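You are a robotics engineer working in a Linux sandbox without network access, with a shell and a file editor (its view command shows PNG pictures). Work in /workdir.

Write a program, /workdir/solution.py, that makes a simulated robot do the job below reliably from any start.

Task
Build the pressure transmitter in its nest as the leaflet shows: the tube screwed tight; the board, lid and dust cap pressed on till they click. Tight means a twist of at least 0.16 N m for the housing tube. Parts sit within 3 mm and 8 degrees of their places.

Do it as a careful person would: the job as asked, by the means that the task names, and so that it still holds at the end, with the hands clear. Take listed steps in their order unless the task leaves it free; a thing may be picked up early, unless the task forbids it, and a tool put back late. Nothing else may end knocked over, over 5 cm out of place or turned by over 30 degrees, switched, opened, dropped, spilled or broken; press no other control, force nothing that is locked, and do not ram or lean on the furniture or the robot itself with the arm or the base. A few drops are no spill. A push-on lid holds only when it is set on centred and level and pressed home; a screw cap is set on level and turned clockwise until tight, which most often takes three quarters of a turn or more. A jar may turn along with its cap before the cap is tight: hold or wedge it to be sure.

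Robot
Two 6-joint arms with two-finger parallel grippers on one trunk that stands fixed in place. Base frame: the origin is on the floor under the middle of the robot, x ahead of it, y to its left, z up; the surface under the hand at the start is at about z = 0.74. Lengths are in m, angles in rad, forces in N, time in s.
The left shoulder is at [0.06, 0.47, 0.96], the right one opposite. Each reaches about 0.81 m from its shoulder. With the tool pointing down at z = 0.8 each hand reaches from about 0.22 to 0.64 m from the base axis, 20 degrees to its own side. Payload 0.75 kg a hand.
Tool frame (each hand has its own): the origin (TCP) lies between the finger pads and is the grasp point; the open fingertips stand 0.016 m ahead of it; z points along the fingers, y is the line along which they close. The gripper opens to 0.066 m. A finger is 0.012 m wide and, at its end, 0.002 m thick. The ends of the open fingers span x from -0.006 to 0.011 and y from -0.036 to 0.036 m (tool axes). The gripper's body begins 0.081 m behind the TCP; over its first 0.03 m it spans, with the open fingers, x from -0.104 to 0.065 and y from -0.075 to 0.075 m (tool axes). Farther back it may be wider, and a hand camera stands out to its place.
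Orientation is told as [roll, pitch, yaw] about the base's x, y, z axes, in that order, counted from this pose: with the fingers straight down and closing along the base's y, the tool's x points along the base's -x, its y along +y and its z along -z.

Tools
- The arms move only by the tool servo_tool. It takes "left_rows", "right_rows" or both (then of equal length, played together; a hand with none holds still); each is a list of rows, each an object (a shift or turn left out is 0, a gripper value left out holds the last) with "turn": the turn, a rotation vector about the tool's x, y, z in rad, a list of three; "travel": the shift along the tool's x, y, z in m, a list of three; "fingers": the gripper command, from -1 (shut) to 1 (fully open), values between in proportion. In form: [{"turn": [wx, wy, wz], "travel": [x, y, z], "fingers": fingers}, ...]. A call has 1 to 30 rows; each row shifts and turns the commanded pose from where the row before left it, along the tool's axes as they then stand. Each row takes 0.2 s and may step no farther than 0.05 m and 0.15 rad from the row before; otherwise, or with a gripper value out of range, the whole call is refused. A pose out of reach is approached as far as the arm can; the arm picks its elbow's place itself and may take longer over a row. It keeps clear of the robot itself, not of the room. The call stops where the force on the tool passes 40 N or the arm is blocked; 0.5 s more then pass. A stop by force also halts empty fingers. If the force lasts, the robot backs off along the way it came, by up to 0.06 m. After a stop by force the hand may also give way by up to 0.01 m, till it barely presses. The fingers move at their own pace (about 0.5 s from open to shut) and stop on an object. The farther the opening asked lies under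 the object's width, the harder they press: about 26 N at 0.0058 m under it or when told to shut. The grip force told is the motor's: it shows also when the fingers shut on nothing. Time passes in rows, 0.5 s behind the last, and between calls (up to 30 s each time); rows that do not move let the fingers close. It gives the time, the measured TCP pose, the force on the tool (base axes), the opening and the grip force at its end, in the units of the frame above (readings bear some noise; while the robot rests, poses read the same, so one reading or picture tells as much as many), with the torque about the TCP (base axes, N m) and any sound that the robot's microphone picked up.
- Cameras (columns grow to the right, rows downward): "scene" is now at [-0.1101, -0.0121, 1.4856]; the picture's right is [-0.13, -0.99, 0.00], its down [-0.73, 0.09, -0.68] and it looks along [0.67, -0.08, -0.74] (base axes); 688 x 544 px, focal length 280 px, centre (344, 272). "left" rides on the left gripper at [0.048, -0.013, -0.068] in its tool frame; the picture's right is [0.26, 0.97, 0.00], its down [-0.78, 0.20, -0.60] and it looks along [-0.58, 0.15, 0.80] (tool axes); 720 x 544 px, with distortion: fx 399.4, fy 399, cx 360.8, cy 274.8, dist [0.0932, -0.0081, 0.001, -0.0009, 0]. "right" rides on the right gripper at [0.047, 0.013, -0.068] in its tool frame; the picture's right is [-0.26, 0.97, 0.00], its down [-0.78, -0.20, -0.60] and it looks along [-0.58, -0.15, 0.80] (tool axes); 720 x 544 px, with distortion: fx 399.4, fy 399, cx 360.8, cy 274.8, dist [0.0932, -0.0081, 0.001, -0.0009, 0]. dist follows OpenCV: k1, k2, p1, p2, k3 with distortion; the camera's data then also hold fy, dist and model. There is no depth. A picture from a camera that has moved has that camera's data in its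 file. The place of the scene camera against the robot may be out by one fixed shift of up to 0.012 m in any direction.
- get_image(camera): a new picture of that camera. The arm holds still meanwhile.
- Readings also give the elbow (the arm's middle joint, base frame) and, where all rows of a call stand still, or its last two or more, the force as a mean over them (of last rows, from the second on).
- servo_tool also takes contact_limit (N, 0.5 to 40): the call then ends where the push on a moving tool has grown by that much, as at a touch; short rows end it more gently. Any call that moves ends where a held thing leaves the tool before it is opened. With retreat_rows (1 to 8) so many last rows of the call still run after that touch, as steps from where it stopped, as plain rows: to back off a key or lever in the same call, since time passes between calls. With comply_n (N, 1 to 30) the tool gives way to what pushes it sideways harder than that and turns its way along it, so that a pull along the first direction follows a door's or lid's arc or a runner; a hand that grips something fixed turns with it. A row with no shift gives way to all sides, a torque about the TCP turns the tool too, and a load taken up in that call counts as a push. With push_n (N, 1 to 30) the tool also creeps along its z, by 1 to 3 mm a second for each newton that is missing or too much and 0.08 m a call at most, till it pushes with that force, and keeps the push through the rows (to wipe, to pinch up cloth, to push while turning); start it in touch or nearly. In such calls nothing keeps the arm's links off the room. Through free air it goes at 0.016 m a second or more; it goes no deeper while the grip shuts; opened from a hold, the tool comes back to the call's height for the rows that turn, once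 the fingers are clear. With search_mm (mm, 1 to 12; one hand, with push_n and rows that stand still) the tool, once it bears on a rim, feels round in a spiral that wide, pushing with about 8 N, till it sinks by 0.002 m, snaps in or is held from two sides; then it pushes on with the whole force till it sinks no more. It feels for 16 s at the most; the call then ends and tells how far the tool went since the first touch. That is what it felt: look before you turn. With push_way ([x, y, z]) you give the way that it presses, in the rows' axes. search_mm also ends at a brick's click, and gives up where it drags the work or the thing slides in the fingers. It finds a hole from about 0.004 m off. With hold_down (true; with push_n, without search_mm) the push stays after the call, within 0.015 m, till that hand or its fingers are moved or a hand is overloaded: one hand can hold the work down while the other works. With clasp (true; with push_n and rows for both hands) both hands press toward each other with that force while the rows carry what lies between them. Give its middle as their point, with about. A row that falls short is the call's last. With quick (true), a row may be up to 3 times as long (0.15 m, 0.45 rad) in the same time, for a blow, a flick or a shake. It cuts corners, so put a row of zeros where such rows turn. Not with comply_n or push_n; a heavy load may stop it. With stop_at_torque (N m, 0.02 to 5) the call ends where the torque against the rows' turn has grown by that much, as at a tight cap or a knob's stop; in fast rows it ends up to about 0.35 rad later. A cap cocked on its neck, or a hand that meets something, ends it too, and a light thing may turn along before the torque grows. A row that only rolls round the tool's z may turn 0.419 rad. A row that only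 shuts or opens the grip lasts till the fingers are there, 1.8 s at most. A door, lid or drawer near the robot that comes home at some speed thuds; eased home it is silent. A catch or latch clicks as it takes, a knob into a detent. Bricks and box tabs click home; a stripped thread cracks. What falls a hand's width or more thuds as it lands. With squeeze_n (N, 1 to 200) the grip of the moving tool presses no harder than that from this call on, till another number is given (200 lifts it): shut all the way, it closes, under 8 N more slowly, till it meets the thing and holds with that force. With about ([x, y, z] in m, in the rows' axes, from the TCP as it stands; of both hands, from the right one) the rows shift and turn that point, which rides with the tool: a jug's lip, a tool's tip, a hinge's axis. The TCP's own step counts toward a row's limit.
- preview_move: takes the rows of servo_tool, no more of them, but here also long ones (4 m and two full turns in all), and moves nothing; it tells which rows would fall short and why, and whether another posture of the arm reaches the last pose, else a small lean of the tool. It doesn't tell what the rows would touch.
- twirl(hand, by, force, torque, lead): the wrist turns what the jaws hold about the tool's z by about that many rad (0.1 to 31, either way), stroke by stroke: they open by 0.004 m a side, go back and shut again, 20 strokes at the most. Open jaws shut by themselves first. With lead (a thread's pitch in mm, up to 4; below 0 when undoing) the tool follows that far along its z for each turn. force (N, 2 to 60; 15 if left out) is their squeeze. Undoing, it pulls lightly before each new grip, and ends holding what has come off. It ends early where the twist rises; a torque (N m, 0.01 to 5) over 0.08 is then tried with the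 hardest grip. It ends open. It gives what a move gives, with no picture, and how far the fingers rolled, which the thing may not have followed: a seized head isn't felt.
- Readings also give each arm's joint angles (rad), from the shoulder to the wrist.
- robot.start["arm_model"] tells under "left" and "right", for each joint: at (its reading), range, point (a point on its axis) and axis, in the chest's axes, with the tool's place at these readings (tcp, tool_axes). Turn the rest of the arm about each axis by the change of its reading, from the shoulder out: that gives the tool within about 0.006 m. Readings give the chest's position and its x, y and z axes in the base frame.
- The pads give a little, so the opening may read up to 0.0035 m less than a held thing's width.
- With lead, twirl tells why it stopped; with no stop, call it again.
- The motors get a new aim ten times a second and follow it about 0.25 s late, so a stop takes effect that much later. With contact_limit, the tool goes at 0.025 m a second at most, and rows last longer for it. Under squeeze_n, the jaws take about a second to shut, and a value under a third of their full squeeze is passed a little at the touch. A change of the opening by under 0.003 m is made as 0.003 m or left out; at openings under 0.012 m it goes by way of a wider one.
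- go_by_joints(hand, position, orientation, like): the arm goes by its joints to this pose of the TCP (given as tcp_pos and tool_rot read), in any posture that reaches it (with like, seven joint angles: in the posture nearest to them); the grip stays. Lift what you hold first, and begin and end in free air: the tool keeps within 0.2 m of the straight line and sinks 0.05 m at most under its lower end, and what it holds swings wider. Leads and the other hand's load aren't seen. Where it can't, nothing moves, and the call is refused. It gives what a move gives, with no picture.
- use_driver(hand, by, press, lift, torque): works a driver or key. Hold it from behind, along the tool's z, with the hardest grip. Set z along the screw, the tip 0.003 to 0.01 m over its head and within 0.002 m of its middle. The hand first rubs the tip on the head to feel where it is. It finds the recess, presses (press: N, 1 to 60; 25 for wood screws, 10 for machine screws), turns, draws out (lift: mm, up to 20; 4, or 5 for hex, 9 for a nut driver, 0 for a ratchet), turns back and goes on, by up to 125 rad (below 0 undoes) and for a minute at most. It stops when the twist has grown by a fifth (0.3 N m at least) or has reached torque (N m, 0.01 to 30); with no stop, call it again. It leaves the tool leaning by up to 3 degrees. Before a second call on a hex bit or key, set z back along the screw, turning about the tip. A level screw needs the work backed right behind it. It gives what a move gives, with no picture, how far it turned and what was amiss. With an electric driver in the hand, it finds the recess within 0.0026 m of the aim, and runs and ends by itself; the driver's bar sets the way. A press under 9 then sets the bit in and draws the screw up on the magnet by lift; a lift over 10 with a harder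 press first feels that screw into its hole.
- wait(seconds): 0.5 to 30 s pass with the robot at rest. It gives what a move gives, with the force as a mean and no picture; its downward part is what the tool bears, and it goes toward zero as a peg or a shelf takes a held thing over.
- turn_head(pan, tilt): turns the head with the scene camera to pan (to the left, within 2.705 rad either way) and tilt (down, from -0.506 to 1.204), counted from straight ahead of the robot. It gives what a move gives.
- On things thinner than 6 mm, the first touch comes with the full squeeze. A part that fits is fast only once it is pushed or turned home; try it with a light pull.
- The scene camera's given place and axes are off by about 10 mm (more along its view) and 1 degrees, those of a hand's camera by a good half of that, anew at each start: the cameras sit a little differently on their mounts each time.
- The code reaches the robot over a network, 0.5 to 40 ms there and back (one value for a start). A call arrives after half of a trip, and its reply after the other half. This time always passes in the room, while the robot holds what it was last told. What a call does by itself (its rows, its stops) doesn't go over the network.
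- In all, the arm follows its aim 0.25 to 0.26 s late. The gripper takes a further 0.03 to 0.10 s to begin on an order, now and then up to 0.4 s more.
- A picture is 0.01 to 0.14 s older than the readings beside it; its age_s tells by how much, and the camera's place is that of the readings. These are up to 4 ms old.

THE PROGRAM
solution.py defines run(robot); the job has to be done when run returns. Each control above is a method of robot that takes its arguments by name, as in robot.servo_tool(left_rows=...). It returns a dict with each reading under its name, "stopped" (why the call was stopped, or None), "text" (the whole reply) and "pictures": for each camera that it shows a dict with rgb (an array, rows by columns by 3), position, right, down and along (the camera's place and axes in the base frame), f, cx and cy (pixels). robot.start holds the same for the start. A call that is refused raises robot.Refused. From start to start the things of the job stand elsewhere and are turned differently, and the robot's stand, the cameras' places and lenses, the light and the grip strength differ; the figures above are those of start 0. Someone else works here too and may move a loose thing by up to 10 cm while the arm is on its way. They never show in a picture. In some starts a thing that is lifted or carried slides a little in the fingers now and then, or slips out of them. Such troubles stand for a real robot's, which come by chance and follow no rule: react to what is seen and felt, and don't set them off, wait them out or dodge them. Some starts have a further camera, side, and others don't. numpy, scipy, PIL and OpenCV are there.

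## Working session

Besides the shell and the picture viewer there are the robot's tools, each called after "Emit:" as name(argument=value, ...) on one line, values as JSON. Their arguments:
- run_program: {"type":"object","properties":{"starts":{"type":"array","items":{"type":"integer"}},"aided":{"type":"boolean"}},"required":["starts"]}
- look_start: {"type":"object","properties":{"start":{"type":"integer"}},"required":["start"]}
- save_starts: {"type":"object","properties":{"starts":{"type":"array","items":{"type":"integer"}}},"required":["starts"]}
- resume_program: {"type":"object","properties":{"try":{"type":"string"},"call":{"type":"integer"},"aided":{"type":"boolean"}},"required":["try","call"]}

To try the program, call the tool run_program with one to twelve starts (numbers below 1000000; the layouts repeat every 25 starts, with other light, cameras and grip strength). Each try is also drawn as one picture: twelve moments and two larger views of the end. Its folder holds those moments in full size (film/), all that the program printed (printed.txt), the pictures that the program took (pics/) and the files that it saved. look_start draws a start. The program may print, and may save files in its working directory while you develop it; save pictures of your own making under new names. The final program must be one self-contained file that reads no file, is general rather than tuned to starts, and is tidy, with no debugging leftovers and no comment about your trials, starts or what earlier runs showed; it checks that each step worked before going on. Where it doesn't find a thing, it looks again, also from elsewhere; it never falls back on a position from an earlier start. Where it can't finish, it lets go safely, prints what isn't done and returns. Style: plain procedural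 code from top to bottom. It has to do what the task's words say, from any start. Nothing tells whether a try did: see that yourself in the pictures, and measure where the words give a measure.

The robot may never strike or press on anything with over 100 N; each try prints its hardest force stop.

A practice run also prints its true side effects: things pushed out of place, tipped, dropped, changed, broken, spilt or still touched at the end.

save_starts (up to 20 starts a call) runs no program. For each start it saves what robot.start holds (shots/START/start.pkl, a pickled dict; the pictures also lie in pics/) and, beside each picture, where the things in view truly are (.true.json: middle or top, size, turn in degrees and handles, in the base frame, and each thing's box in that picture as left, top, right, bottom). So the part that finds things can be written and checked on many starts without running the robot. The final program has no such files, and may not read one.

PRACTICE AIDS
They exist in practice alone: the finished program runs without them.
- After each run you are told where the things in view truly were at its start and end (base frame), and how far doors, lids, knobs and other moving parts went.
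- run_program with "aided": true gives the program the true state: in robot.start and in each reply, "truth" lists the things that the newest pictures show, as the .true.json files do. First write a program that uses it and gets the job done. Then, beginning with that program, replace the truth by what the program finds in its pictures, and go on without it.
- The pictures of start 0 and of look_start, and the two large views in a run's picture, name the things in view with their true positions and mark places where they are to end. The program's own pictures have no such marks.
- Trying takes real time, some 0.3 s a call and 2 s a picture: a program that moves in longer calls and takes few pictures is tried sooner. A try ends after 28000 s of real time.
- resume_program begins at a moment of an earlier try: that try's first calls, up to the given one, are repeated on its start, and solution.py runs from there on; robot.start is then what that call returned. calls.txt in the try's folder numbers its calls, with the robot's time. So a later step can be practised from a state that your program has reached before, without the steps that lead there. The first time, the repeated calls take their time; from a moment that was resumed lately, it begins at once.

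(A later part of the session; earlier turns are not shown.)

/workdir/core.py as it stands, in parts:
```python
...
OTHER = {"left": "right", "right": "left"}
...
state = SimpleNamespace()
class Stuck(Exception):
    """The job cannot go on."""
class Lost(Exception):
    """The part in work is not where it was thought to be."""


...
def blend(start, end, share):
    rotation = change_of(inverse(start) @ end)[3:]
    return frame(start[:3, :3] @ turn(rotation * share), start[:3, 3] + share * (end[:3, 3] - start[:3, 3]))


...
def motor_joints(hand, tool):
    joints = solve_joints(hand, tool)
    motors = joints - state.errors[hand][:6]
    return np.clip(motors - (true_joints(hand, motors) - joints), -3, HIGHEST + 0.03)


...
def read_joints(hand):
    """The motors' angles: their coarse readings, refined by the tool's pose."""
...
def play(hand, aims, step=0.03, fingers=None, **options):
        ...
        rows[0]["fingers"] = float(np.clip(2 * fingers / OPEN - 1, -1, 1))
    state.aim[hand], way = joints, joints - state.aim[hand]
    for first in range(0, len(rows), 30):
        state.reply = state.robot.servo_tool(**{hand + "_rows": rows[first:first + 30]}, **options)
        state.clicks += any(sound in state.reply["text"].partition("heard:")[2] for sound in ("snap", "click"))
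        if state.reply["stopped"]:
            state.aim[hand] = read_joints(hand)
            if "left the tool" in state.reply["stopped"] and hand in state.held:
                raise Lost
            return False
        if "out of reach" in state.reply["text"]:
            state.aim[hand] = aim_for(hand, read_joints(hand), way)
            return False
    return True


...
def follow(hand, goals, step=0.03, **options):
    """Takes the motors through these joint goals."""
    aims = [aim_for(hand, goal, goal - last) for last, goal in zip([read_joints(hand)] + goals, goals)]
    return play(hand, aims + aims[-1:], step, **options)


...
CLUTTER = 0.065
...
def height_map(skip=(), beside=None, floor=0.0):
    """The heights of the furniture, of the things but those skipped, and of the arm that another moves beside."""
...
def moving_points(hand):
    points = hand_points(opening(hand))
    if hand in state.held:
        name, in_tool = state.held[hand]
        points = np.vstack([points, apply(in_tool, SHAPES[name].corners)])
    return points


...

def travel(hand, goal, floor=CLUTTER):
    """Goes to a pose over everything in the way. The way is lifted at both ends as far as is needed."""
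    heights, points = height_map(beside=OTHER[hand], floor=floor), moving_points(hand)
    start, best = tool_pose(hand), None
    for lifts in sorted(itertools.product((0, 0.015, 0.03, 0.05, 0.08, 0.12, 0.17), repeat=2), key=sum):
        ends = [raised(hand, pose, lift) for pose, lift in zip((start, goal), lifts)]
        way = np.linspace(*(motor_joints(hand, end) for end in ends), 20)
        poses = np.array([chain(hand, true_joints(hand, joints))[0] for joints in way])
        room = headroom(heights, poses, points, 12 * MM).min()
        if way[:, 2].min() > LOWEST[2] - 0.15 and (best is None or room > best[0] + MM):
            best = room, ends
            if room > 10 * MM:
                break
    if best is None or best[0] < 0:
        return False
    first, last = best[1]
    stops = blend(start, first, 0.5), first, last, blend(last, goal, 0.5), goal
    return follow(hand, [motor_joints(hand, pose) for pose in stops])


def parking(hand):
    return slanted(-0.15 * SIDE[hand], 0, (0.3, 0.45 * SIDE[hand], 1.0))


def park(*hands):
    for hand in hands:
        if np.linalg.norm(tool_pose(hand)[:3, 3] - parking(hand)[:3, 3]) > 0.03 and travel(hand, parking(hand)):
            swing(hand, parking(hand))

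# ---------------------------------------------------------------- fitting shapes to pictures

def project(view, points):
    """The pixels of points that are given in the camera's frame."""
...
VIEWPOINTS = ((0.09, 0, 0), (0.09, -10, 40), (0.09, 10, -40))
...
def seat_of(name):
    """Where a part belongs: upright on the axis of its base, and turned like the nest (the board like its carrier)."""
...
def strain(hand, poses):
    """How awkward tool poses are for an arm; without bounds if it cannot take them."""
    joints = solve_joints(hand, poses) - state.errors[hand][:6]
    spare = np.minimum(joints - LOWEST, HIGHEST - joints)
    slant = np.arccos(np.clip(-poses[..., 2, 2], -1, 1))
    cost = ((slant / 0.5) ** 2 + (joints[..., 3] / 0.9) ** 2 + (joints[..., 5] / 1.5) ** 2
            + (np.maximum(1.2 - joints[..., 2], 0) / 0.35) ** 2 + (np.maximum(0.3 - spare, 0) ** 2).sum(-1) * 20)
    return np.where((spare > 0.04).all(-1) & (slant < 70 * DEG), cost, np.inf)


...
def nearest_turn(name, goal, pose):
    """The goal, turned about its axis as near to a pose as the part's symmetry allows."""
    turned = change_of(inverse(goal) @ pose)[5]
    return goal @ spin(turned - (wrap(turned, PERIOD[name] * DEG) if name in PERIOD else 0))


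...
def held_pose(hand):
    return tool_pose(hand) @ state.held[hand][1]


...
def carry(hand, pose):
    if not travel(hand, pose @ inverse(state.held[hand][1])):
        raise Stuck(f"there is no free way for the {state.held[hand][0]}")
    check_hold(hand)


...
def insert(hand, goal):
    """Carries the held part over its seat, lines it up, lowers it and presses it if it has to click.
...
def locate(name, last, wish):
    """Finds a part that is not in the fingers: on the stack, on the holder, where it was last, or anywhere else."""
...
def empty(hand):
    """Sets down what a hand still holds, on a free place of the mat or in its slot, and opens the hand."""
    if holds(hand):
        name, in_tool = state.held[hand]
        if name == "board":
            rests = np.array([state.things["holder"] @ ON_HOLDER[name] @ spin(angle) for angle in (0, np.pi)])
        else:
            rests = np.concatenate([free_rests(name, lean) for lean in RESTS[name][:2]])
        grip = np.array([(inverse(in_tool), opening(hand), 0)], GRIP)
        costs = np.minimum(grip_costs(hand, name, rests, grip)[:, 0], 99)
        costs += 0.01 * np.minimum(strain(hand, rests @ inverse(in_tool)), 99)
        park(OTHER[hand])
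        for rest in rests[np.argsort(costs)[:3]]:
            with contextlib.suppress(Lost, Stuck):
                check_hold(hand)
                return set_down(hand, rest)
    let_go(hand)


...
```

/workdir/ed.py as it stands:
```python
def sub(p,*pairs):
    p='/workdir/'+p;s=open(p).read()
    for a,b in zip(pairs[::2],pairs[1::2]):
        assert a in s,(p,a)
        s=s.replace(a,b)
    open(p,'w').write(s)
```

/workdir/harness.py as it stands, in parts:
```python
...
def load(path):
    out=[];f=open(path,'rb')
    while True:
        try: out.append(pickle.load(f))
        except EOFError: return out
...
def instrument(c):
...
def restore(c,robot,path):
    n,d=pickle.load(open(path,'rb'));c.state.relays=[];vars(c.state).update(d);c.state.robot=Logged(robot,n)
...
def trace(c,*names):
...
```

```bash
cd /workdir && sed -i "/unused local/d" build.py && python3 - <<'E'
import harness as H
L=H.load('runs/046_start92/replies.pkl')
for i in (166,167,168,169,171,172,173,174):
    n,k,r=L[i];print(i,n,len(k.get('right_rows',[])),r['right_tcp_pos'],r['right_wrist_force'],r['right_joint angles'],(r['stopped'] or '')[:330])
print([[round(x,3) for x in row['travel']] for row in L[168][1]['right_rows'][:6]])
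print(L[168][2]['text'][:900])
import glob,numpy as np,pickle
E
grep -h "plan " runs/039*/log.txt runs/04[136]*/log.txt | python3 -c "
import sys,re,numpy as np
e=[]
for l in sys.stdin:
    m=re.findall(r'\[(.*?)\]',l)
    if len(m)>1: e.append((float(m[0].split()[2]),float(m[1].split()[2]),l.split()[2]))
print(sorted(e)[:15]);print(sorted(e,key=lambda x:x[1])[:8],len(e))"
```

```text
166 servo_tool 1 [0.3571, 0.0962, 0.7812] [-3.0, -7.4, 0.0] [1.094, 1.173, 0.0, 0.55, -0.024, 1.201, 0.082] 
167 servo_tool 10 [0.3579, 0.0982, 0.816] [2.3, 4.2, -8.5] [1.094, 1.134, 0.0, 0.511, -0.023, 1.267, 0.073] 
168 servo_tool 12 [0.3528, 0.0887, 0.8054] [-7.4, -13.7, -2.0] [1.094, 1.121, 0.0, 0.567, -0.021, 1.269, 0.07] stopped in row 3 (right hand): the force on the tool passed its limit at 40 N (the readings are from after the stop); the commanded pose is now the measured one
169 servo_tool 13 [0.3482, 0.0803, 0.8004] [-6.6, -11.3, -2.4] [1.096, 1.114, 0.0, 0.595, -0.024, 1.29, 0.072] stopped in row 4 (right hand): the force on the tool passed its limit at 40 N (the readings are from after the stop); the commanded pose is now the measured one
171 servo_tool 23 [0.3385, 0.063, 0.7953] [-6.8, -13.0, -1.8] [1.096, 1.089, 0.0, 0.654, -0.019, 1.335, 0.068] stopped in row 4 (right hand): the force on the tool passed its limit at 40 N (the readings are from after the stop); the commanded pose is now the measured one
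172 servo_tool 1 [0.3398, 0.0657, 0.7991] [-3.8, -7.1, -0.2] [1.096, 1.089, 0.0, 0.642, -0.019, 1.337, 0.068] 
173 servo_tool 13 [0.3437, 0.072, 0.8651] [1.2, 2.9, -5.1] [1.096, 1.023, 0.0, 0.557, -0.021, 1.438, 0.068] 
174 servo_tool 29 [0.3067, -0.4458, 1.0019] [2.2, 0.2, -0.7] [0.072, -0.382, 0.0, 2.152, 0.033, 1.321, -0.103] 
[[0.004, 0.001, -0.021], [0.005, -0.0, -0.026], [0.005, -0.028, -0.0], [0.008, -0.027, -0.001], [0.01, -0.026, -0.001], [0.012, -0.025, -0.001]]
clock: 271.1
left_tcp_pos: [0.3014, 0.4517, 1.0033]
left_tool_rot: [0.017, -0.009, -0.129]
left_wrist_force: [0.1, 0.7, 0.9]
left_torque: [0.02, 0.01, 0.05]
left_opening: 0.066
left_gripper_force: 0.1
left_joint angles: [0.089, -0.374, 0.0, 2.14, -0.017, 1.367, -0.037]
left_elbow: [0.0061, 0.475, 1.2609]
right_tcp_pos: [0.3528, 0.0887, 0.8054]
right_tool_rot: [-0.009, -0.187, 1.028]
right_wrist_force: [-7.4, -13.7, -2.0]
right_torque: [-0.03, -0.01, 0.02]
right_opening: 0.0407
right_gripper_force: 24.9
right_joint angles: [1.094, 1.121, 0.0, 0.567, -0.021, 1.269, 0.07]
right_elbow: [0.196, -0.2071, 1.0371]
right joints allow a turn about the tool's z of: [2.967, -3.142]
chest position: [-0.0001, -0.0001, 0.9599]
chest axes: [[1.0, 0.0, 0.0], [0.0, 1.0, 0.0], [0.0, 0.0, 1.0]]
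head pan, tilt: [-0.002, 0.949]
stops so far: 1, the hardest at 40 N
stopped in row 3 (right hand): the force on t
[(0.61, 1.21, 'port'), (0.7, 1.28, 'lid'), (0.71, 0.8, 'carrier'), (0.71, 1.36, 'gasket'), (0.73, 0.83, 'port'), (0.74, 1.71, 'gasket'), (0.75, 1.01, 'cell'), (0.76, 1.29, 'board'), (0.79, 0.93, 'board'), (0.79, 1.14, 'carrier'), (0.79, 1.77, 'lid'), (0.8, 1.14, 'carrier'), (0.8, 1.15, 'port'), (0.8, 1.56, 'carrier'), (0.8, 1.56, 'carrier')]
[(1.33, 0.7, 'board'), (1.22, 0.75, 'board'), (1.31, 0.76, 'cap'), (2.39, 0.78, 'carrier'), (1.53, 0.78, 'lid'), (1.43, 0.8, 'port'), (1.77, 0.8, 'cap'), (0.71, 0.8, 'carrier')] 248
```

```bash
cd /workdir && python3 - <<'E'
from ed import sub
sub('src/35_room.py','''def travel(hand, goal, floor=CLUTTER):
    """Goes to a pose over everything in the way. The way is lifted at both ends as far as is needed."""
    heights, points = height_map(beside=OTHER[hand], floor=floor), moving_points(hand)
''','''def way_to(hand, goal):
    """Joint goals that lead to a pose over everything in the way, lifted at both ends as far as is needed."""
    heights, points = height_map(beside=OTHER[hand], floor=CLUTTER), moving_points(hand)
''','''    if best is None or best[0] < 0:
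        return False
    first, last = best[1]
    stops = blend(start, first, 0.5), first, last, blend(last, goal, 0.5), goal
    return follow(hand, [motor_joints(hand, pose) for pose in stops])
''','''    if best is None or best[0] < 0:
        return None
    first, last = best[1]
    return [motor_joints(hand, pose) for pose in (blend(start, first, 0.5), first, last, blend(last, goal, 0.5), goal)]


def travel(hand, goal):
    """Goes to a pose by a free way.

    The friction of a nearly straight arm reads as a large force and may stop it in free air; it then goes on slowly.
    """
    for step in (0.03, 0.01, 0.01, 0.01, 0.01):
        goals = way_to(hand, goal)
        if goals and follow(hand, goals, step):
            return True
        if not goals or read_joints(hand)[2] > 0.8:
            break
    return False
''')
sub('src/70_plan.py','''            + (np.maximum(1.2 - joints[..., 2], 0) / 0.35) ** 2 + (np.maximum(0.3 - spare, 0) ** 2).sum(-1) * 20)
''','''            + (np.maximum(1.2 - joints[..., 2], 0) / 0.35) ** 2 + (np.maximum(0.75 - joints[..., 2], 0) / 0.06) ** 2
            + (np.maximum(0.3 - spare, 0) ** 2).sum(-1) * 20)
''')
sub('src/80_handle.py','''        raise Stuck(f"there is no free way for the {state.held[hand][0]}")
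''','''        raise Lost
''')
sub('src/90_run.py','contextlib.suppress(Lost, Stuck)','contextlib.suppress(Lost)')
sub('src/10_head.py','"""The part in work is not where it was thought to be."""','"""The part in work is not where it was thought to be, or cannot be brought where it should go."""')
E
grep -n "travel(" src/*.py | grep -v "def " | cut -c1-140; python3 build.py; python3 ck.py 046_start92 stock 167
cat > exp.py <<'E'
import sys; sys.path.insert(0,'/workdir')
import core as c, harness as H, numpy as np, pickle, traceback
from core import *
def run(robot):
    H.restore(c,robot,'/workdir/runs/046_start92/ck_167.pkl');state.reply=robot.start;H.instrument(c);H.trace(c,*H.ALL)
    try:
        c.insert('right',nearest_turn('port',seat_of('port'),held_pose('right')))
        c.locate('port',state.things['port'],VIEWPOINTS[0])
    except Exception: H.log(traceback.format_exc())
E
cp exp.py solution.py
```

```text
src/35_room.py:123:        if np.linalg.norm(tool_pose(hand)[:3, 3] - parking(hand)[:3, 3]) > 0.03 and travel(hand, parking(hand)):
src/45_colour.py:136:        if travel(hand, pose):
src/80_handle.py:67:    if not (travel(hand, start) and resight(look(hand), name)
src/80_handle.py:87:    if not travel(hand, pose @ inverse(state.held[hand][1])):
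src/82_insert.py:92:    if travel(hand, shift(z=0.015) @ tool) and settle(hand, shift(z=3 * MM) @ tool):
src/85_screw.py:44:    if not (travel(hand, raised(hand, poses[0], 0.035)) and glide(hand, poses[0], 0.008)):
long 841 122
long 1118 124
long 1268 122
long 1688 121
long 1837 121saved
```

Emit:
resume_program(try="046_start92", call=167, aided=true)

```text
start 92: the program ran to its end; ended at 737 s after 519 calls; force stops 1, the hardest at 40 N; side effects: tx port is still touched; tx port does not stay where it was left; picture: runs/047_start92/film.png
truly, at the start (base frame, m): pressure port middle [0.361, 0.093, 0.766], turned 148.0 degrees; sealing gasket middle [0.436, 0.138, 0.772], turned -90.0 degrees; measuring cell middle [0.351, -0.153, 0.747], turned -167.0 degrees; board carrier middle [0.371, 0.018, 0.752], turned -91.0 degrees; circuit board middle [0.436, 0.103, 0.781], turned -90.0 degrees; housing tube middle [0.508, -0.144, 0.761], turned -146.0 degrees; connector lid middle [0.467, -0.243, 0.754], turned 19.0 degrees; dust cap middle [0.53, -0.042, 0.748], turned 138.0 degrees; parts holder middle [0.436, 0.148, 0.757], turned -90.0 degrees; transmitter leaflet middle [0.704, -0.1, 0.873], turned -91.0 degrees
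truly, at the end (base frame, m): pressure port middle [0.455, -0.047, 0.814], turned 150.0 degrees; sealing gasket middle [0.436, 0.138, 0.772], turned -90.0 degrees; measuring cell middle [0.351, -0.153, 0.747], turned -167.0 degrees; board carrier middle [0.371, 0.018, 0.752], turned -91.0 degrees; circuit board middle [0.436, 0.103, 0.781], turned -90.0 degrees; housing tube middle [0.508, -0.144, 0.761], turned -146.0 degrees; connector lid middle [0.467, -0.243, 0.754], turned 19.0 degrees; dust cap middle [0.345, -0.056, 0.748], turned 156.0 degrees; parts holder middle [0.436, 0.148, 0.757], turned -90.0 degrees; transmitter leaflet middle [0.704, -0.1, 0.873], turned -91.0 degrees
```

```bash
cd /workdir; cut -c1-170 runs/047_start92/log.txt | sed 's/ right True//' | grep -v " bear " | head -75; grep -E "lower|gauge" runs/047_start92/log.txt | cut -c1-120 | tail -32
```

```text
168 play right False stopped in row 3 (right hand): the force on the tool passed its limit at 40 N (the readings are from after the
171 watch 
173 gauge rel [  5.2   2.3  48.7  18.3 -34.5   0.3] intool [ 1.94 -0.16 13.78] axis [-201.   -4. -980.] sup 0.71
174 inch [ -4.9  -7.9 -27.  -35.3  25.   -0.7] z804.5 push 0 F[-8.1, -9.2, -2.9] w40.7
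175 inch [ -1.9  -3.6 -25.8 -18.8  10.3   9.3] z803.3 push 0 F[-1.5, -0.7, -3.9] w40.7
176 inch [ -2.3  -3.7 -24.9 -19.1  13.8   1.2] z802.4 push 0 F[4.6, 5.0, -1.8] w40.7
177 inch [ -1.3  -3.1 -24.5 -16.4  10.7   0.8] z802.0 push 0 F[-4.3, -4.0, -2.0] w40.7
178 inch [ -1.2  -3.1 -24.4 -15.9  10.5   0.4] z801.9 push 0 F[2.5, 1.8, -0.8] w40.7
179 inch [ -1.   -2.3 -22.4 -15.3  10.4  -0.3] z799.9 push 0 F[4.1, 3.1, -1.1] w40.7
180 inch [ -3.4  -4.2 -22.8 -24.3  19.7  -0.9] z800.3 push 0 F[-0.4, -0.7, -0.3] w40.7
181 inch [ -1.5  -0.7 -20.2 -10.2  14.6  -2.4] z797.7 push 0 F[-5.8, -6.7, -0.7] w40.7
182 inch [ -1.1  -3.4 -19.5 -18.2   9.4  -2.3] z797.0 push 0 F[-8.6, -8.9, -1.9] w40.7
183 inch [ -1.3  -1.7 -17.6 -11.5  12.1  -4.9] z795.1 push 0 F[0.7, 1.8, 0.1] w40.7
184 inch [ -3.8  -3.7 -15.2 -21.2  21.9  -3.5] z792.7 push 0 F[2.7, 2.0, 0.7] w40.7
185 inch [ -1.3  -2.8 -13.2 -16.6  11.2  -3.3] z790.7 push 0 F[-1.8, -3.2, -1.5] w40.7
186 inch [ -1.1  -0.6 -11.1  -8.8  12.5  -5.6] z788.6 push 0 F[2.2, 1.5, 1.0] w40.7
187 inch [ -0.7  -3.2  -9.7 -12.5   3.5  -5.9] z787.2 push 0 F[-9.4, -11.0, -1.7] w40.7
188 inch [-0.8 -0.8 -7.3 -4.5  4.2  1.3] z784.8 push 0 F[-1.5, -2.1, -1.1] w40.7
189 inch [ -4.1  -5.1  -5.8 -22.9  19.1   0.2] z783.3 push 0 F[-2.7, -3.0, -0.5] w40.7
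190 inch [ -1.   -2.   -3.8 -10.6   6.8  -0.2] z781.3 push 0 F[0.0, 1.5, -0.8] w40.7
191 inch [-1.1 -0.1 -2.8 -3.5  8.4 -1. ] z780.3 push 0 F[2.2, 1.8, -1.3] w40.7
193 inch [-0.9 -2.1 -7.2 -7.7  2.5 -3.3] z784.7 push 0 F[-9.0, -9.8, -2.0] w40.7
194 inch [ -1.6  -1.6   0.  -14.7  11.3  -4.2] z777.5 push 0 F[2.3, 1.3, -0.2] w40.7
194 settle 21 calls [ -1.6  -1.6   0.  -14.7  11.3  -4.2]
196 gauge rel [ 1.9  0.4 28.   5.6 -9.3  5.1] intool [ 2.09 -0.23 13.77] axis [-209.   -7. -978.] sup 0.74
197 inch [ 1.3  1.7  0.  -3.5  1.  -5.4] z777.4 push 0 F[12.2, 12.1, -6.9] w40.7
198 inch [-0.6  1.2 -2.3 -3.5  4.2  4.1] z779.8 push 0 F[-7.4, -8.4, -1.9] w40.7
199 inch [-1.9 -0.1 -3.8 -6.4  8.3  0.6] z781.3 push 0 F[-7.7, -8.4, -2.5] w40.7
200 inch [ -1.1  -4.   -4.  -19.4  10.    1.4] z781.5 push 0 F[2.1, 1.1, -1.0] w40.7
201 inch [-0.3  0.7 -1.5 -1.8  8.9 -6.4] z779.0 push 0 F[0.9, 1.2, -2.4] w40.7
202 inch [ 0.2 -1.2 -2.6 -8.3  5.3 -0.4] z780.1 push 0 F[-7.3, -7.7, -3.2] w40.7
203 inch [-2.2 -1.6 -6.9 -5.  10.1 -0.9] z784.4 push 0 F[-9.6, -9.5, -2.1] w40.7
204 inch [ 0.3 -0.7 -4.1 -3.7  2.4  0.8] z781.6 push 0 F[-0.6, -0.5, -0.4] w40.7
205 inch [ -5.3  -4.4  -5.1 -19.3  26.2   1.2] z782.6 push 0 F[0.4, 0.2, 0.0] w40.7
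206 inch [ 0.2 -1.  -3.2 -5.4  3.5  2.9] z780.7 push 0 F[-2.7, -2.4, -0.7] w40.7
207 inch [ -4.1  -5.2  -4.2 -23.9  20.5   8.2] z781.7 push 0 F[1.8, 1.6, -0.7] w40.7
208 inch [-0.4 -1.5 -3.  -8.4  5.5  7.1] z780.5 push 0 F[2.5, 0.6, -1.1] w40.7
209 inch [-0.7 -0.5 -2.3 -6.1  6.5 -3.8] z779.8 push 0 F[2.5, 3.2, -0.5] w40.7
211 inch [-1.4 -1.4 -5.7 -8.8  9.1 -2.8] z783.2 push 0 F[-9.6, -9.2, -2.4] w40.7
212 inch [ -1.8  -1.8  -3.8 -12.   12.4  -2.3] z781.3 push 0 F[2.8, 2.6, -0.7] w40.7
213 inch [-0.7 -0.5 -3.6 -6.9  7.4 -2.5] z781.1 push 0 F[-8.7, -8.8, -2.9] w40.7
214 inch [-2.1 -2.1 -6.4 -9.8  9.5 -2.4] z783.9 push 0 F[-8.3, -10.2, -2.1] w40.7
215 inch [-1.2 -1.2 -6.  -5.7  6.  -4.8] z783.5 push 0 F[-1.2, -1.2, -1.2] w40.7
216 inch [ -1.5  -2.6  -4.7 -10.5   7.   -4.2] z782.2 push 0 F[-0.9, 1.1, 0.2] w40.7
217 inch [ 0.2 -0.2 -3.7 -2.  -1.7  2.6] z781.2 push 0 F[-3.9, -4.1, -0.9] w40.7
217 settle 21 calls [ 0.2 -0.2 -3.7 -2.  -1.7  2.6]
219 gauge rel [ 0.2  0.4 31.7  3.7 -4.9 -2.6] intool [ 1.99 -0.23 13.82] axis [-203.   -5. -979.] sup 0.71
219 line_up 
220 inch [ -4.9  -4.   -2.9 -20.3  23.6   3.3] z782.0 push 0 F[3.6, 2.2, -1.2] w40.7
221 inch [-0.4 -0.2 -1.5 -4.7  5.4  3. ] z781.5 push 0 F[9.1, 10.0, -9.1] w40.7
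222 inch [-0.2 -0.   0.9 -8.2  9.   3.6] z778.7 push 2 F[-2.5, -3.1, -3.5] w40.7
223 inch [-2.6 -2.1 -7.4 -9.8 12.2  4. ] z784.1 push 0 F[-9.0, -9.8, -1.8] w40.7
224 inch [-0.1 -0.4 -1.1 -3.8  0.9  5.7] z783.1 push 0 F[2.4, 1.9, -3.3] w40.7
225 inch [ -2.5  -3.3  -2.5 -15.9  10.4   8.8] z783.6 push 2 F[-2.1, -2.0, -0.5] w40.7
225 lower right  6 calls left 34.1
227 gauge rel [  3.8   1.7  34.    8.5 -16.8 -10. ] intool [ 2.   -0.18 13.94] axis [-204.   -5. -979.] sup 0.72
230 gauge rel [  5.    2.3  31.4  13.6 -27.2 -10.2] intool [ 1.83 -0.37 13.78] axis [-203.   -5. -979.] sup 0.71
231 inch [-1.4 -1.6 -4.9 -8.9  8.1  2.4] z782.4 push 0 F[-7.0, -6.9, -2.8] w40.7
232 inch [-0.7 -1.8 -5.  -9.9  4.9  2.9] z782.5 push 0 F[-0.7, -0.9, -1.2] w40.7
233 inch [-1.  -0.3 -4.4 -2.9  6.8  0.6] z781.9 push 0 F[-0.9, 0.0, -1.3] w40.7
234 inch [ -4.7  -4.5  -4.7 -21.4  22.8   2. ] z782.2 push 0 F[3.1, 2.9, -0.9] w40.7
235 inch [-1.  -0.8 -3.5 -6.2  6.3  1.2] z781.0 push 0 F[0.4, 1.5, -1.8] w40.7
236 inch [ -1.7  -2.3  -3.3 -13.   10.8   0.5] z780.8 push 0 F[1.8, 2.0, -0.3] w40.7
237 inch [ 0.6  0.1 -2.4 -3.   0.6  0.3] z779.9 push 0 F[-1.8, -2.1, -2.1] w40.7
238 inch [ -3.8  -4.1  -3.5 -21.2  19.1   1.6] z781.0 push 0 F[1.3, 1.0, 0.1] w40.7
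239 inch [ 1.1  0.6 -0.7 -2.9  1.1  0.3] z778.2 push 0 F[-2.8, -2.5, -2.7] w40.7
240 inch [-2.4 -3.  -7.4 -9.8  7.6 -1.7] z784.9 push 0 F[-3.4, -2.8, -0.4] w40.7
241 inch [ 0.5  0.2  2.1 -7.5  6.5 -0.8] z775.4 push 0 F[3.4, 4.4, -1.9] w40.7
243 inch [-2.7 -1.5 -5.5 -8.3 14.7 -2.1] z783.0 push 0 F[-7.2, -7.2, -1.8] w40.7
244 inch [-0.5 -0.9 -5.2 -5.1  4.8  0.8] z782.7 push 0 F[-4.1, -5.2, -1.1] w40.7
245 inch [ -4.2  -4.2  -5.9 -20.2  19.7   2.2] z783.4 push 0 F[1.1, 0.7, -0.8] w40.7
246 inch [-0.4 -1.9 -4.7 -9.2  4.6  1.9] z782.2 push 0 F[-4.0, -4.7, -0.8] w40.7
247 inch [-2.3 -1.3 -5.  -8.  11.9  0.8] z782.5 push 0 F[-0.4, -0.7, -0.4] w40.7
248 inch [-1.1 -1.3 -4.6 -8.3  7.5  2.3] z782.1 push 0 F[-1.4, 0.2, -1.4] w40.7
249 inch [-0.9 -1.2 -4.4 -7.4  7.1  1.9] z781.9 push 0 F[-0.2, -0.5, -1.7] w40.7
316 gauge right True rel [ 0.7  1.  29.2 -0.4 -1.3  1.1] intool [ 2.   -0.3  13.92] axis [-204.   -6. -979.] sup 0.70
345 lower right  29 calls left 22.1
347 gauge right True rel [ 1.8  0.1 22.2 -3.4 -5.5  3.5] intool [ 1.96 -0.47 13.81] axis [-203.   -5. -979.] sup 0.73
350 gauge right True rel [  6.9   2.3  48.8   8.3 -40.    5.9] intool [ 1.7  -0.25 13.99] axis [-201.   -6. -980.] sup 0
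372 gauge right True rel [-0.1 -1.  30.9  5.1 -7.6  1.6] intool [ 1.81 -0.46 13.75] axis [-202.   -6. -979.] sup 0.71
387 lower right  15 calls left 26.3
389 gauge right True rel [-1.8 -1.1 26.3  2.5  2.8 -0.6] intool [ 1.99 -0.39 13.8 ] axis [-203.   -6. -979.] sup 0.72
392 gauge right True rel [  4.2  -0.7  47.9  10.7 -25.1   0.1] intool [ 1.91 -0.18 13.92] axis [-205.   -8. -979.] sup 0
414 gauge right True rel [-0.8  0.4 30.8 -0.6 -9.3  2.5] intool [ 2.01 -0.37 13.87] axis [-203.   -6. -979.] sup 0.73
419 lower right  5 calls left 30.8
421 gauge right True rel [-1.3 -0.8 31.  -6.4 -0.6  2. ] intool [ 1.79 -0.51 13.74] axis [-207.   -7. -978.] sup 0.73
424 gauge right True rel [  2.9   0.6  47.3   0.5 -26.9   3. ] intool [ 2.03 -0.03 14.19] axis [-205.   -8. -979.] sup 0
445 gauge right True rel [ 2.1 -0.4 30.5  6.4 -7.2  4.7] intool [ 2.04 -0.24 14.14] axis [-204.   -7. -979.] sup 0.69
464 gauge right True rel [ 1.9 -0.6 30.   1.3 -8.1 -3.8] intool [ 1.87 -0.24 14.12] axis [-203.   -7. -979.] sup 0.71
489 gauge right True rel [ 2.2 -0.2 32.1 -0.1 -8.   2.2] intool [ 2.02 -0.25 13.72] axis [-203.   -6. -979.] sup 0.72
512 gauge right True rel [ 1.7 -0.1 30.9  1.9 -3.8  3.5] intool [ 2.14 -0.04 14.01] axis [-206.   -9. -979.] sup 0.72
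519 lower right  7 calls left 28.4
521 gauge right True rel [  2.8  -0.5  28.9   1.2 -12.6   2.1] intool [ 1.91 -0.27 13.61] axis [-204.   -7. -979.] sup 0
524 gauge right True rel [ 10.7  -1.6  51.5  11.3 -51.3  -2.3] intool [ 2.11 -0.17 14.21] axis [-201.   -8. -979.] sup 0
548 gauge right True rel [ 0.2  1.4 28.8  0.2 -7.   2.4] intool [ 1.93 -0.4  13.74] axis [-202.   -6. -979.] sup 0.75
564 lower right  16 calls left 34.4
566 gauge right True rel [ 3.1  2.6 27.8 -9.1 11.8 -5.1] intool [ 3.33 -0.07 20.2 ] axis [-235.   -7. -972.] sup 0.74
569 gauge right True rel [ 10.4   3.5  49.2   0.1 -21.2  -7.4] intool [ 3.27  0.12 20.31] axis [-233.   -8. -972.] sup 0
591 gauge right True rel [ 2.5 -2.  31.3  1.9 -6.7  0.3] intool [ 3.43 -0.34 20.35] axis [-236.   -8. -972.] sup 0.72
615 gauge right True rel [ 2.1 -1.2 31.3 -0.8 -6.6  2.1] intool [ 3.45 -0.24 20.17] axis [-235.   -7. -972.] sup 0.73
628 gauge right True rel [ 1.2 -1.8 29.3  0.7 -4.8  5.1] intool [ 3.44 -0.28 20.49] axis [-234.   -7. -972.] sup 0.73
633 lower right  5 calls left 30.5
635 gauge right True rel [ 1.2 -1.7 31.8 -1.1  2.7  5. ] intool [ 2.2  -0.79 19.45] axis [-234.   -5. -972.] sup 0.71
638 gauge right True rel [ 0.3 -1.2 29.7  2.6  1.1  6. ] intool [ 3.35 -0.25 20.13] axis [-235.   -7. -972.] sup 0.73
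646 gauge right True rel [ 0.1 -0.4 27.8  1.1  3.  -2.5] intool [ 3.35 -0.27 20.27] axis [-240.   -9. -971.] sup 0.77
683 lower right  37 calls left 36.6
685 gauge right True rel [  4.    0.4  36.8   0.2 -13.    1.9] intool [ 3.34 -0.27 20.11] axis [-239.   -8. -971.] sup 0
```

```bash
cd /workdir && ls && wc -l src/*.py && cat src/30_arm.py
```

```text
__pycache__
build.py
bundle.pkl
bundle.py
ck.py
collect.py
core.py
crop.py
crop2.py
dev.py
dims.py
drop.py
ed.py
errm.py
exp.py
fing.py
fing2.py
fing3.py
full.py
grab.py
harness.py
jm.py
kin.py
lagdata.py
lagplot.py
mont.py
nests.json
nests.py
ov.py
pic.py
pics
plot.py
prof.py
rp.py
runs
shapes.py
shots
solution.py
src
start0
stiff.py
summ.py
t1.py
t10.py
t11.py
t12.py
t13.py
t14.py
t15.py
t16.py
t17.py
t18.py
t19.py
t2.py
t20.py
t21.py
t22.py
t23.py
t24.py
t25.py
t26.py
t27.py
t3.py
t4.py
t5.py
t6.py
t7.py
t8.py
t9.py
tab.py
tru.py
txt.py
v
vis.py
   94 src/10_head.py
   74 src/20_shapes.py
  239 src/30_arm.py
  124 src/35_room.py
  238 src/40_vision.py
  138 src/45_colour.py
  134 src/50_calib.py
  159 src/60_find.py
  206 src/70_plan.py
  139 src/80_handle.py
  154 src/82_insert.py
   61 src/85_screw.py
  122 src/90_run.py
 1882 total

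# ---------------------------------------------------------------- arms
# Joints: waist, shoulder, elbow, forearm roll, wrist pitch, wrist roll, counted alike for both arms.

SHOULDER = {hand: np.array([0.06, 0.47 * SIDE[hand], 0.96]) for hand in HANDS}
UPPER_ARM, FOREARM, HAND_LENGTH = np.array([0.05955, 0, 0.3]), 0.3, 0.2
DOWN = np.diag([-1.0, 1.0, -1.0])
FLANGE = turn([0, -np.pi / 2, 0]) @ DOWN
LOWEST = np.array([-1.8, -1.0, 0.47, -2.6, 0.22, -2.9])
HIGHEST = np.array([1.8, 1.19, 2.9, 2.6, 2.1, 2.9])
STIFFNESS = np.array([250.0, 280.0, 230.0, 25.0, 45.0, 10.0])
MIRROR = {hand: np.array([-side, 1, 1, -side, 1, -side]) for hand, side in SIDE.items()}
OPEN = 0.066
PINCH = np.array([3.5, 0, 16]) * MM


def chain(hand, joints):
    """The tool's pose, the joints' axes and a point on each."""
    axes, points = [], []
    rotation, place = np.eye(3), SHOULDER[hand]
    links = (np.zeros(3), UPPER_ARM, [FOREARM, 0, 0], np.zeros(3), np.zeros(3), [HAND_LENGTH, 0, 0])
    for axis, angle, link in zip((2, 1, 1, 0, 1, 0), joints - [0, 0, np.pi / 2, 0, 0, 0], links):
        axes.append(rotation[:, axis])
        points.append(place)
        rotation = rotation @ turn(np.eye(3)[axis] * angle)
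        place = place + rotation @ link
    return frame(rotation @ FLANGE, place), np.array(axes), np.array(points)


def jacobian(hand, joints, point):
    _, axes, points = chain(hand, joints)
    return np.vstack([np.cross(axes, point - points).T, axes.T])


def solve_joints(hand, poses):
    """The joint angles for one tool pose or many; out of reach the elbow reads 0."""
    wrist = poses[..., :3, 3] - HAND_LENGTH * poses[..., :3, 2] - SHOULDER[hand]
    waist = np.arctan2(wrist[..., 1], wrist[..., 0])
    span, upper = np.linalg.norm(wrist, axis=-1), np.linalg.norm(UPPER_ARM)
    bend = np.arccos(np.clip((span ** 2 - upper ** 2 - FOREARM ** 2) / (2 * upper * FOREARM), -1, 1))
    crook = np.arctan2(UPPER_ARM[0], UPPER_ARM[2])
    shoulder = np.arccos(wrist[..., 2] / span) - crook - np.arctan2(FOREARM * np.sin(bend),
                                                                    upper + FOREARM * np.cos(bend))
    elbow = bend + crook
    forearm = Rotation.from_euler("ZY", np.c_[waist.ravel(), (shoulder + elbow).ravel() - np.pi / 2]).inv()
    m = forearm.as_matrix().reshape(waist.shape + (3, 3)) @ poses[..., :3, :3] @ FLANGE.T
    return np.stack([waist, shoulder, np.where(bend > 0, elbow, 0), np.arctan2(m[..., 1, 0], -m[..., 2, 0]),
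                     np.arccos(np.clip(m[..., 0, 0], -1, 1)), np.arctan2(m[..., 0, 1], m[..., 0, 2])], -1)


def levers(hand, joints):
    """How far the hand's weight hangs out from each joint."""
    tool = chain(hand, joints)[0]
    return -jacobian(hand, joints, apply(tool, [0, 0, -0.12]))[2]


def true_joints(hand, joints, errors=None):
    """The links' angles at these motor readings: each is off by a constant and sags with its lever."""
    errors = state.errors[hand] if errors is None else errors
    return joints + errors[:6] + errors[6:12] * (levers(hand, joints) - [0, 0.4, 0.25, 0, 0, 0])


def motor_joints(hand, tool):
    joints = solve_joints(hand, tool)
    motors = joints - state.errors[hand][:6]
    return np.clip(motors - (true_joints(hand, motors) - joints), -3, HIGHEST + 0.03)


def read_pose(reply, hand):
    return frame(Rotation.from_euler("xyz", reply[hand + "_tool_rot"]).as_matrix() @ DOWN, reply[hand + "_tcp_pos"])


def read_joints(hand):
    """The motors' angles: their coarse readings, refined by the tool's pose."""
    joints = np.delete(state.reply[hand + "_joint angles"], 2) * MIRROR[hand]
    rough, read = chain(hand, joints)[0], read_pose(state.reply, hand)
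    miss = np.r_[read[:3, 3] - rough[:3, 3], change_of(read @ inverse(rough))[3:]]
    weights = np.array([8, 8, 8, 0.6, 0.6, 0.6])
    rates = weights[:, None] * jacobian(hand, joints, rough[:3, 3])
    return joints + np.linalg.solve(rates.T @ rates + np.eye(6), rates.T @ (weights * miss))


def tool_pose(hand):
    return chain(hand, true_joints(hand, read_joints(hand)))[0]


def opening(hand):
    return state.reply[hand + "_opening"]


def reachable(hand, poses):
    joints = solve_joints(hand, poses) - state.errors[hand][:6]
    return ((joints > LOWEST) & (joints < HIGHEST)).all(-1)


def bearing(hand, point):
    return np.arctan2(point[1] - SHOULDER[hand][1], point[0] - SHOULDER[hand][0])


def slanted(heading, slant, place=(0, 0, 0)):
    """A tool pose whose fingers lean from straight down toward a heading, the camera behind them."""
    return frame(turn([0, 0, heading]) @ turn([0, -slant, 0]) @ DOWN, place)


def play(hand, aims, step=0.03, fingers=None, **options):
    """Sends the motors through these joint aims. The commanded pose is kept track of."""
    rows, joints = [], state.aim[hand]
    pose = chain(hand, joints)[0]
    for aim in aims:
        count = 1
        while True:
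            poses = [chain(hand, joints + (aim - joints) * (i + 1) / count)[0] for i in range(count)]
            moves = np.array([change_of(inverse(a) @ b) for a, b in zip([pose] + poses, poses)])
            excess = max(np.linalg.norm(moves[:, :3], axis=1).max() / step,
                         np.linalg.norm(moves[:, 3:], axis=1).max() / min(0.14, 6 * step))
            if excess <= 1:
                break
            count = int(np.ceil(count * excess))
        rows += [{"travel": move[:3].tolist(), "turn": move[3:].tolist()} for move in moves]
        joints, pose = aim, poses[-1]
    if fingers is not None:
        rows[0]["fingers"] = float(np.clip(2 * fingers / OPEN - 1, -1, 1))
    state.aim[hand], way = joints, joints - state.aim[hand]
    for first in range(0, len(rows), 30):
        state.reply = state.robot.servo_tool(**{hand + "_rows": rows[first:first + 30]}, **options)
        state.clicks += any(sound in state.reply["text"].partition("heard:")[2] for sound in ("snap", "click"))
        if state.reply["stopped"]:
            state.aim[hand] = read_joints(hand)
            if "left the tool" in state.reply["stopped"] and hand in state.held:
                raise Lost
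            return False
        if "out of reach" in state.reply["text"]:
            state.aim[hand] = aim_for(hand, read_joints(hand), way)
            return False
    return True


def give(hand, joints, force):
    """How far the joints yield to a force on the fingertips."""
    return jacobian(hand, joints, apply(chain(hand, joints)[0], PINCH))[:3].T @ force / STIFFNESS


def lags(hand, joints):
    """How far each joint trails its aim while it slides backward (row 0) and forward (row 1)."""
    lever = levers(hand, joints)
    weight = PARTS[state.held[hand][0]].weight if hand in state.held else 0
    return (MM * np.array([[3, 72 * lever[1], 16, 3.5, 6, 4.5], [-2.5, 14 * lever[1], -3, -3.5, -6, -4.5]])
            + give(hand, joints, -weight * UP) + state.lag_change[hand])


def learn_lags(hand, goal, way):
    miss = np.clip(read_joints(hand) - goal, -5 * MM, 5 * MM)
    state.lag_change[hand] = np.clip(state.lag_change[hand] + 0.3 * np.array([miss * (way < 0), miss * (way > 0)]),
                                     -15 * MM, 15 * MM)


def aim_for(hand, goal, way):
    """An aim that leads each moving joint by its friction, and leaves the others in the middle of their play."""
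    back, forward = lags(hand, goal)
    return goal - (back + forward + np.sign(way) * (forward - back)) / 2


def follow(hand, goals, step=0.03, **options):
    """Takes the motors through these joint goals."""
    aims = [aim_for(hand, goal, goal - last) for last, goal in zip([read_joints(hand)] + goals, goals)]
    return play(hand, aims + aims[-1:], step, **options)


def glide(hand, goal, step=0.03, **options):
    """Moves the tool along a straight line."""
    start = tool_pose(hand)
    move = change_of(inverse(start) @ goal)
    count = int(max(np.linalg.norm(move[:3]) / step, np.linalg.norm(move[3:]) / min(0.14, 6 * step)) * 1.15) + 1
    return follow(hand, [motor_joints(hand, blend(start, goal, (i + 1) / count)) for i in range(count)], step,
                  **options)


def miss_of(hand, goal, point):
    """The shift of a point of the tool, and the turn, that are left to a goal pose."""
    tool = tool_pose(hand)
    return np.r_[apply(goal, point) - apply(tool, point), change_of(goal @ inverse(tool))[3:]]


def inch(hand, goal, point, push=0.0, learn=True):
    """One small step, with a push downward. Joints that would hardly move stay, and the others make up for them."""
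    joints = read_joints(hand)
    weights = 1 / (MM * np.array([0.15, 0.15, 0.5, 8, 8, 8]))
    rates = weights[:, None] * jacobian(hand, true_joints(hand, joints), apply(tool_pose(hand), point))
    miss = weights * np.clip(miss_of(hand, goal, point), *np.outer([-1, 1], np.repeat([8 * MM, 5 * DEG], 3)))
    free = np.ones(6, bool)
    for least in ([0, 0, 8, 0, 0, 0], [1.2, 1.5, 0, 0, 0, 0], [0, 0, 0, 1, 1, 6], np.zeros(6)):
        move = np.zeros(6)
        move[free] = np.linalg.lstsq(rates[:, free], miss, rcond=None)[0]
        free &= np.abs(move) >= MM * np.array(least)
    aim = aim_for(hand, joints + move, move) + give(hand, joints, -push * UP)
    done = play(hand, [aim, aim])
    if done and learn:
        learn_lags(hand, joints + move, move)
    return done


def settle(hand, goal, point=PINCH, within=0.6 * MM, tries=10):
    """Brings a point of the tool to rest on its goal. Each try scatters anew, so the wish is eased as they go."""
    def there():
        return np.linalg.norm(miss_of(hand, goal, point) * [1, 1, 0.4, 0.02, 0.02, 0.02]) < within * (1 + count / tries)

    for count in range(2 * tries):
        if there() and bear(hand, 0) and there():
            return True
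        if not inch(hand, goal, point):
            return False
    return np.linalg.norm(miss_of(hand, goal, point)[:3]) < 4 * MM


def bear(hand, push, torque=0.0):
    """Stays in place, bearing down with a force and twisting clockwise about the upright with a torque."""
    joints = read_joints(hand)
    yielded = give(hand, joints, -push * UP) - chain(hand, joints)[1][:, 2] * torque / STIFFNESS
    return play(hand, [aim_for(hand, joints, np.where(np.abs(yielded) > 2 * MM, yielded, 0)) + yielded] * 3)


def set_fingers(hand, width, squeeze=200):
    return play(hand, [state.aim[hand]], fingers=width, squeeze_n=squeeze)


def swing(hand, goal):
    """Goes by the joints through free air. This also fixes the commanded pose anew."""
    joints = motor_joints(hand, goal)
    joints = joints - lags(hand, joints).mean(0)
    pose = chain(hand, joints)[0]
    try:
        state.reply = state.robot.go_by_joints(
            hand=hand, position=pose[:3, 3].tolist(), like=np.insert(joints * MIRROR[hand], 2, 0).tolist(),
            orientation=Rotation.from_matrix(pose[:3, :3] @ DOWN).as_euler("xyz").tolist())
    except state.robot.Refused:
        return follow(hand, [joints])
    state.aim[hand] = read_joints(hand) if state.reply["stopped"] else joints
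    return not state.reply["stopped"]
```

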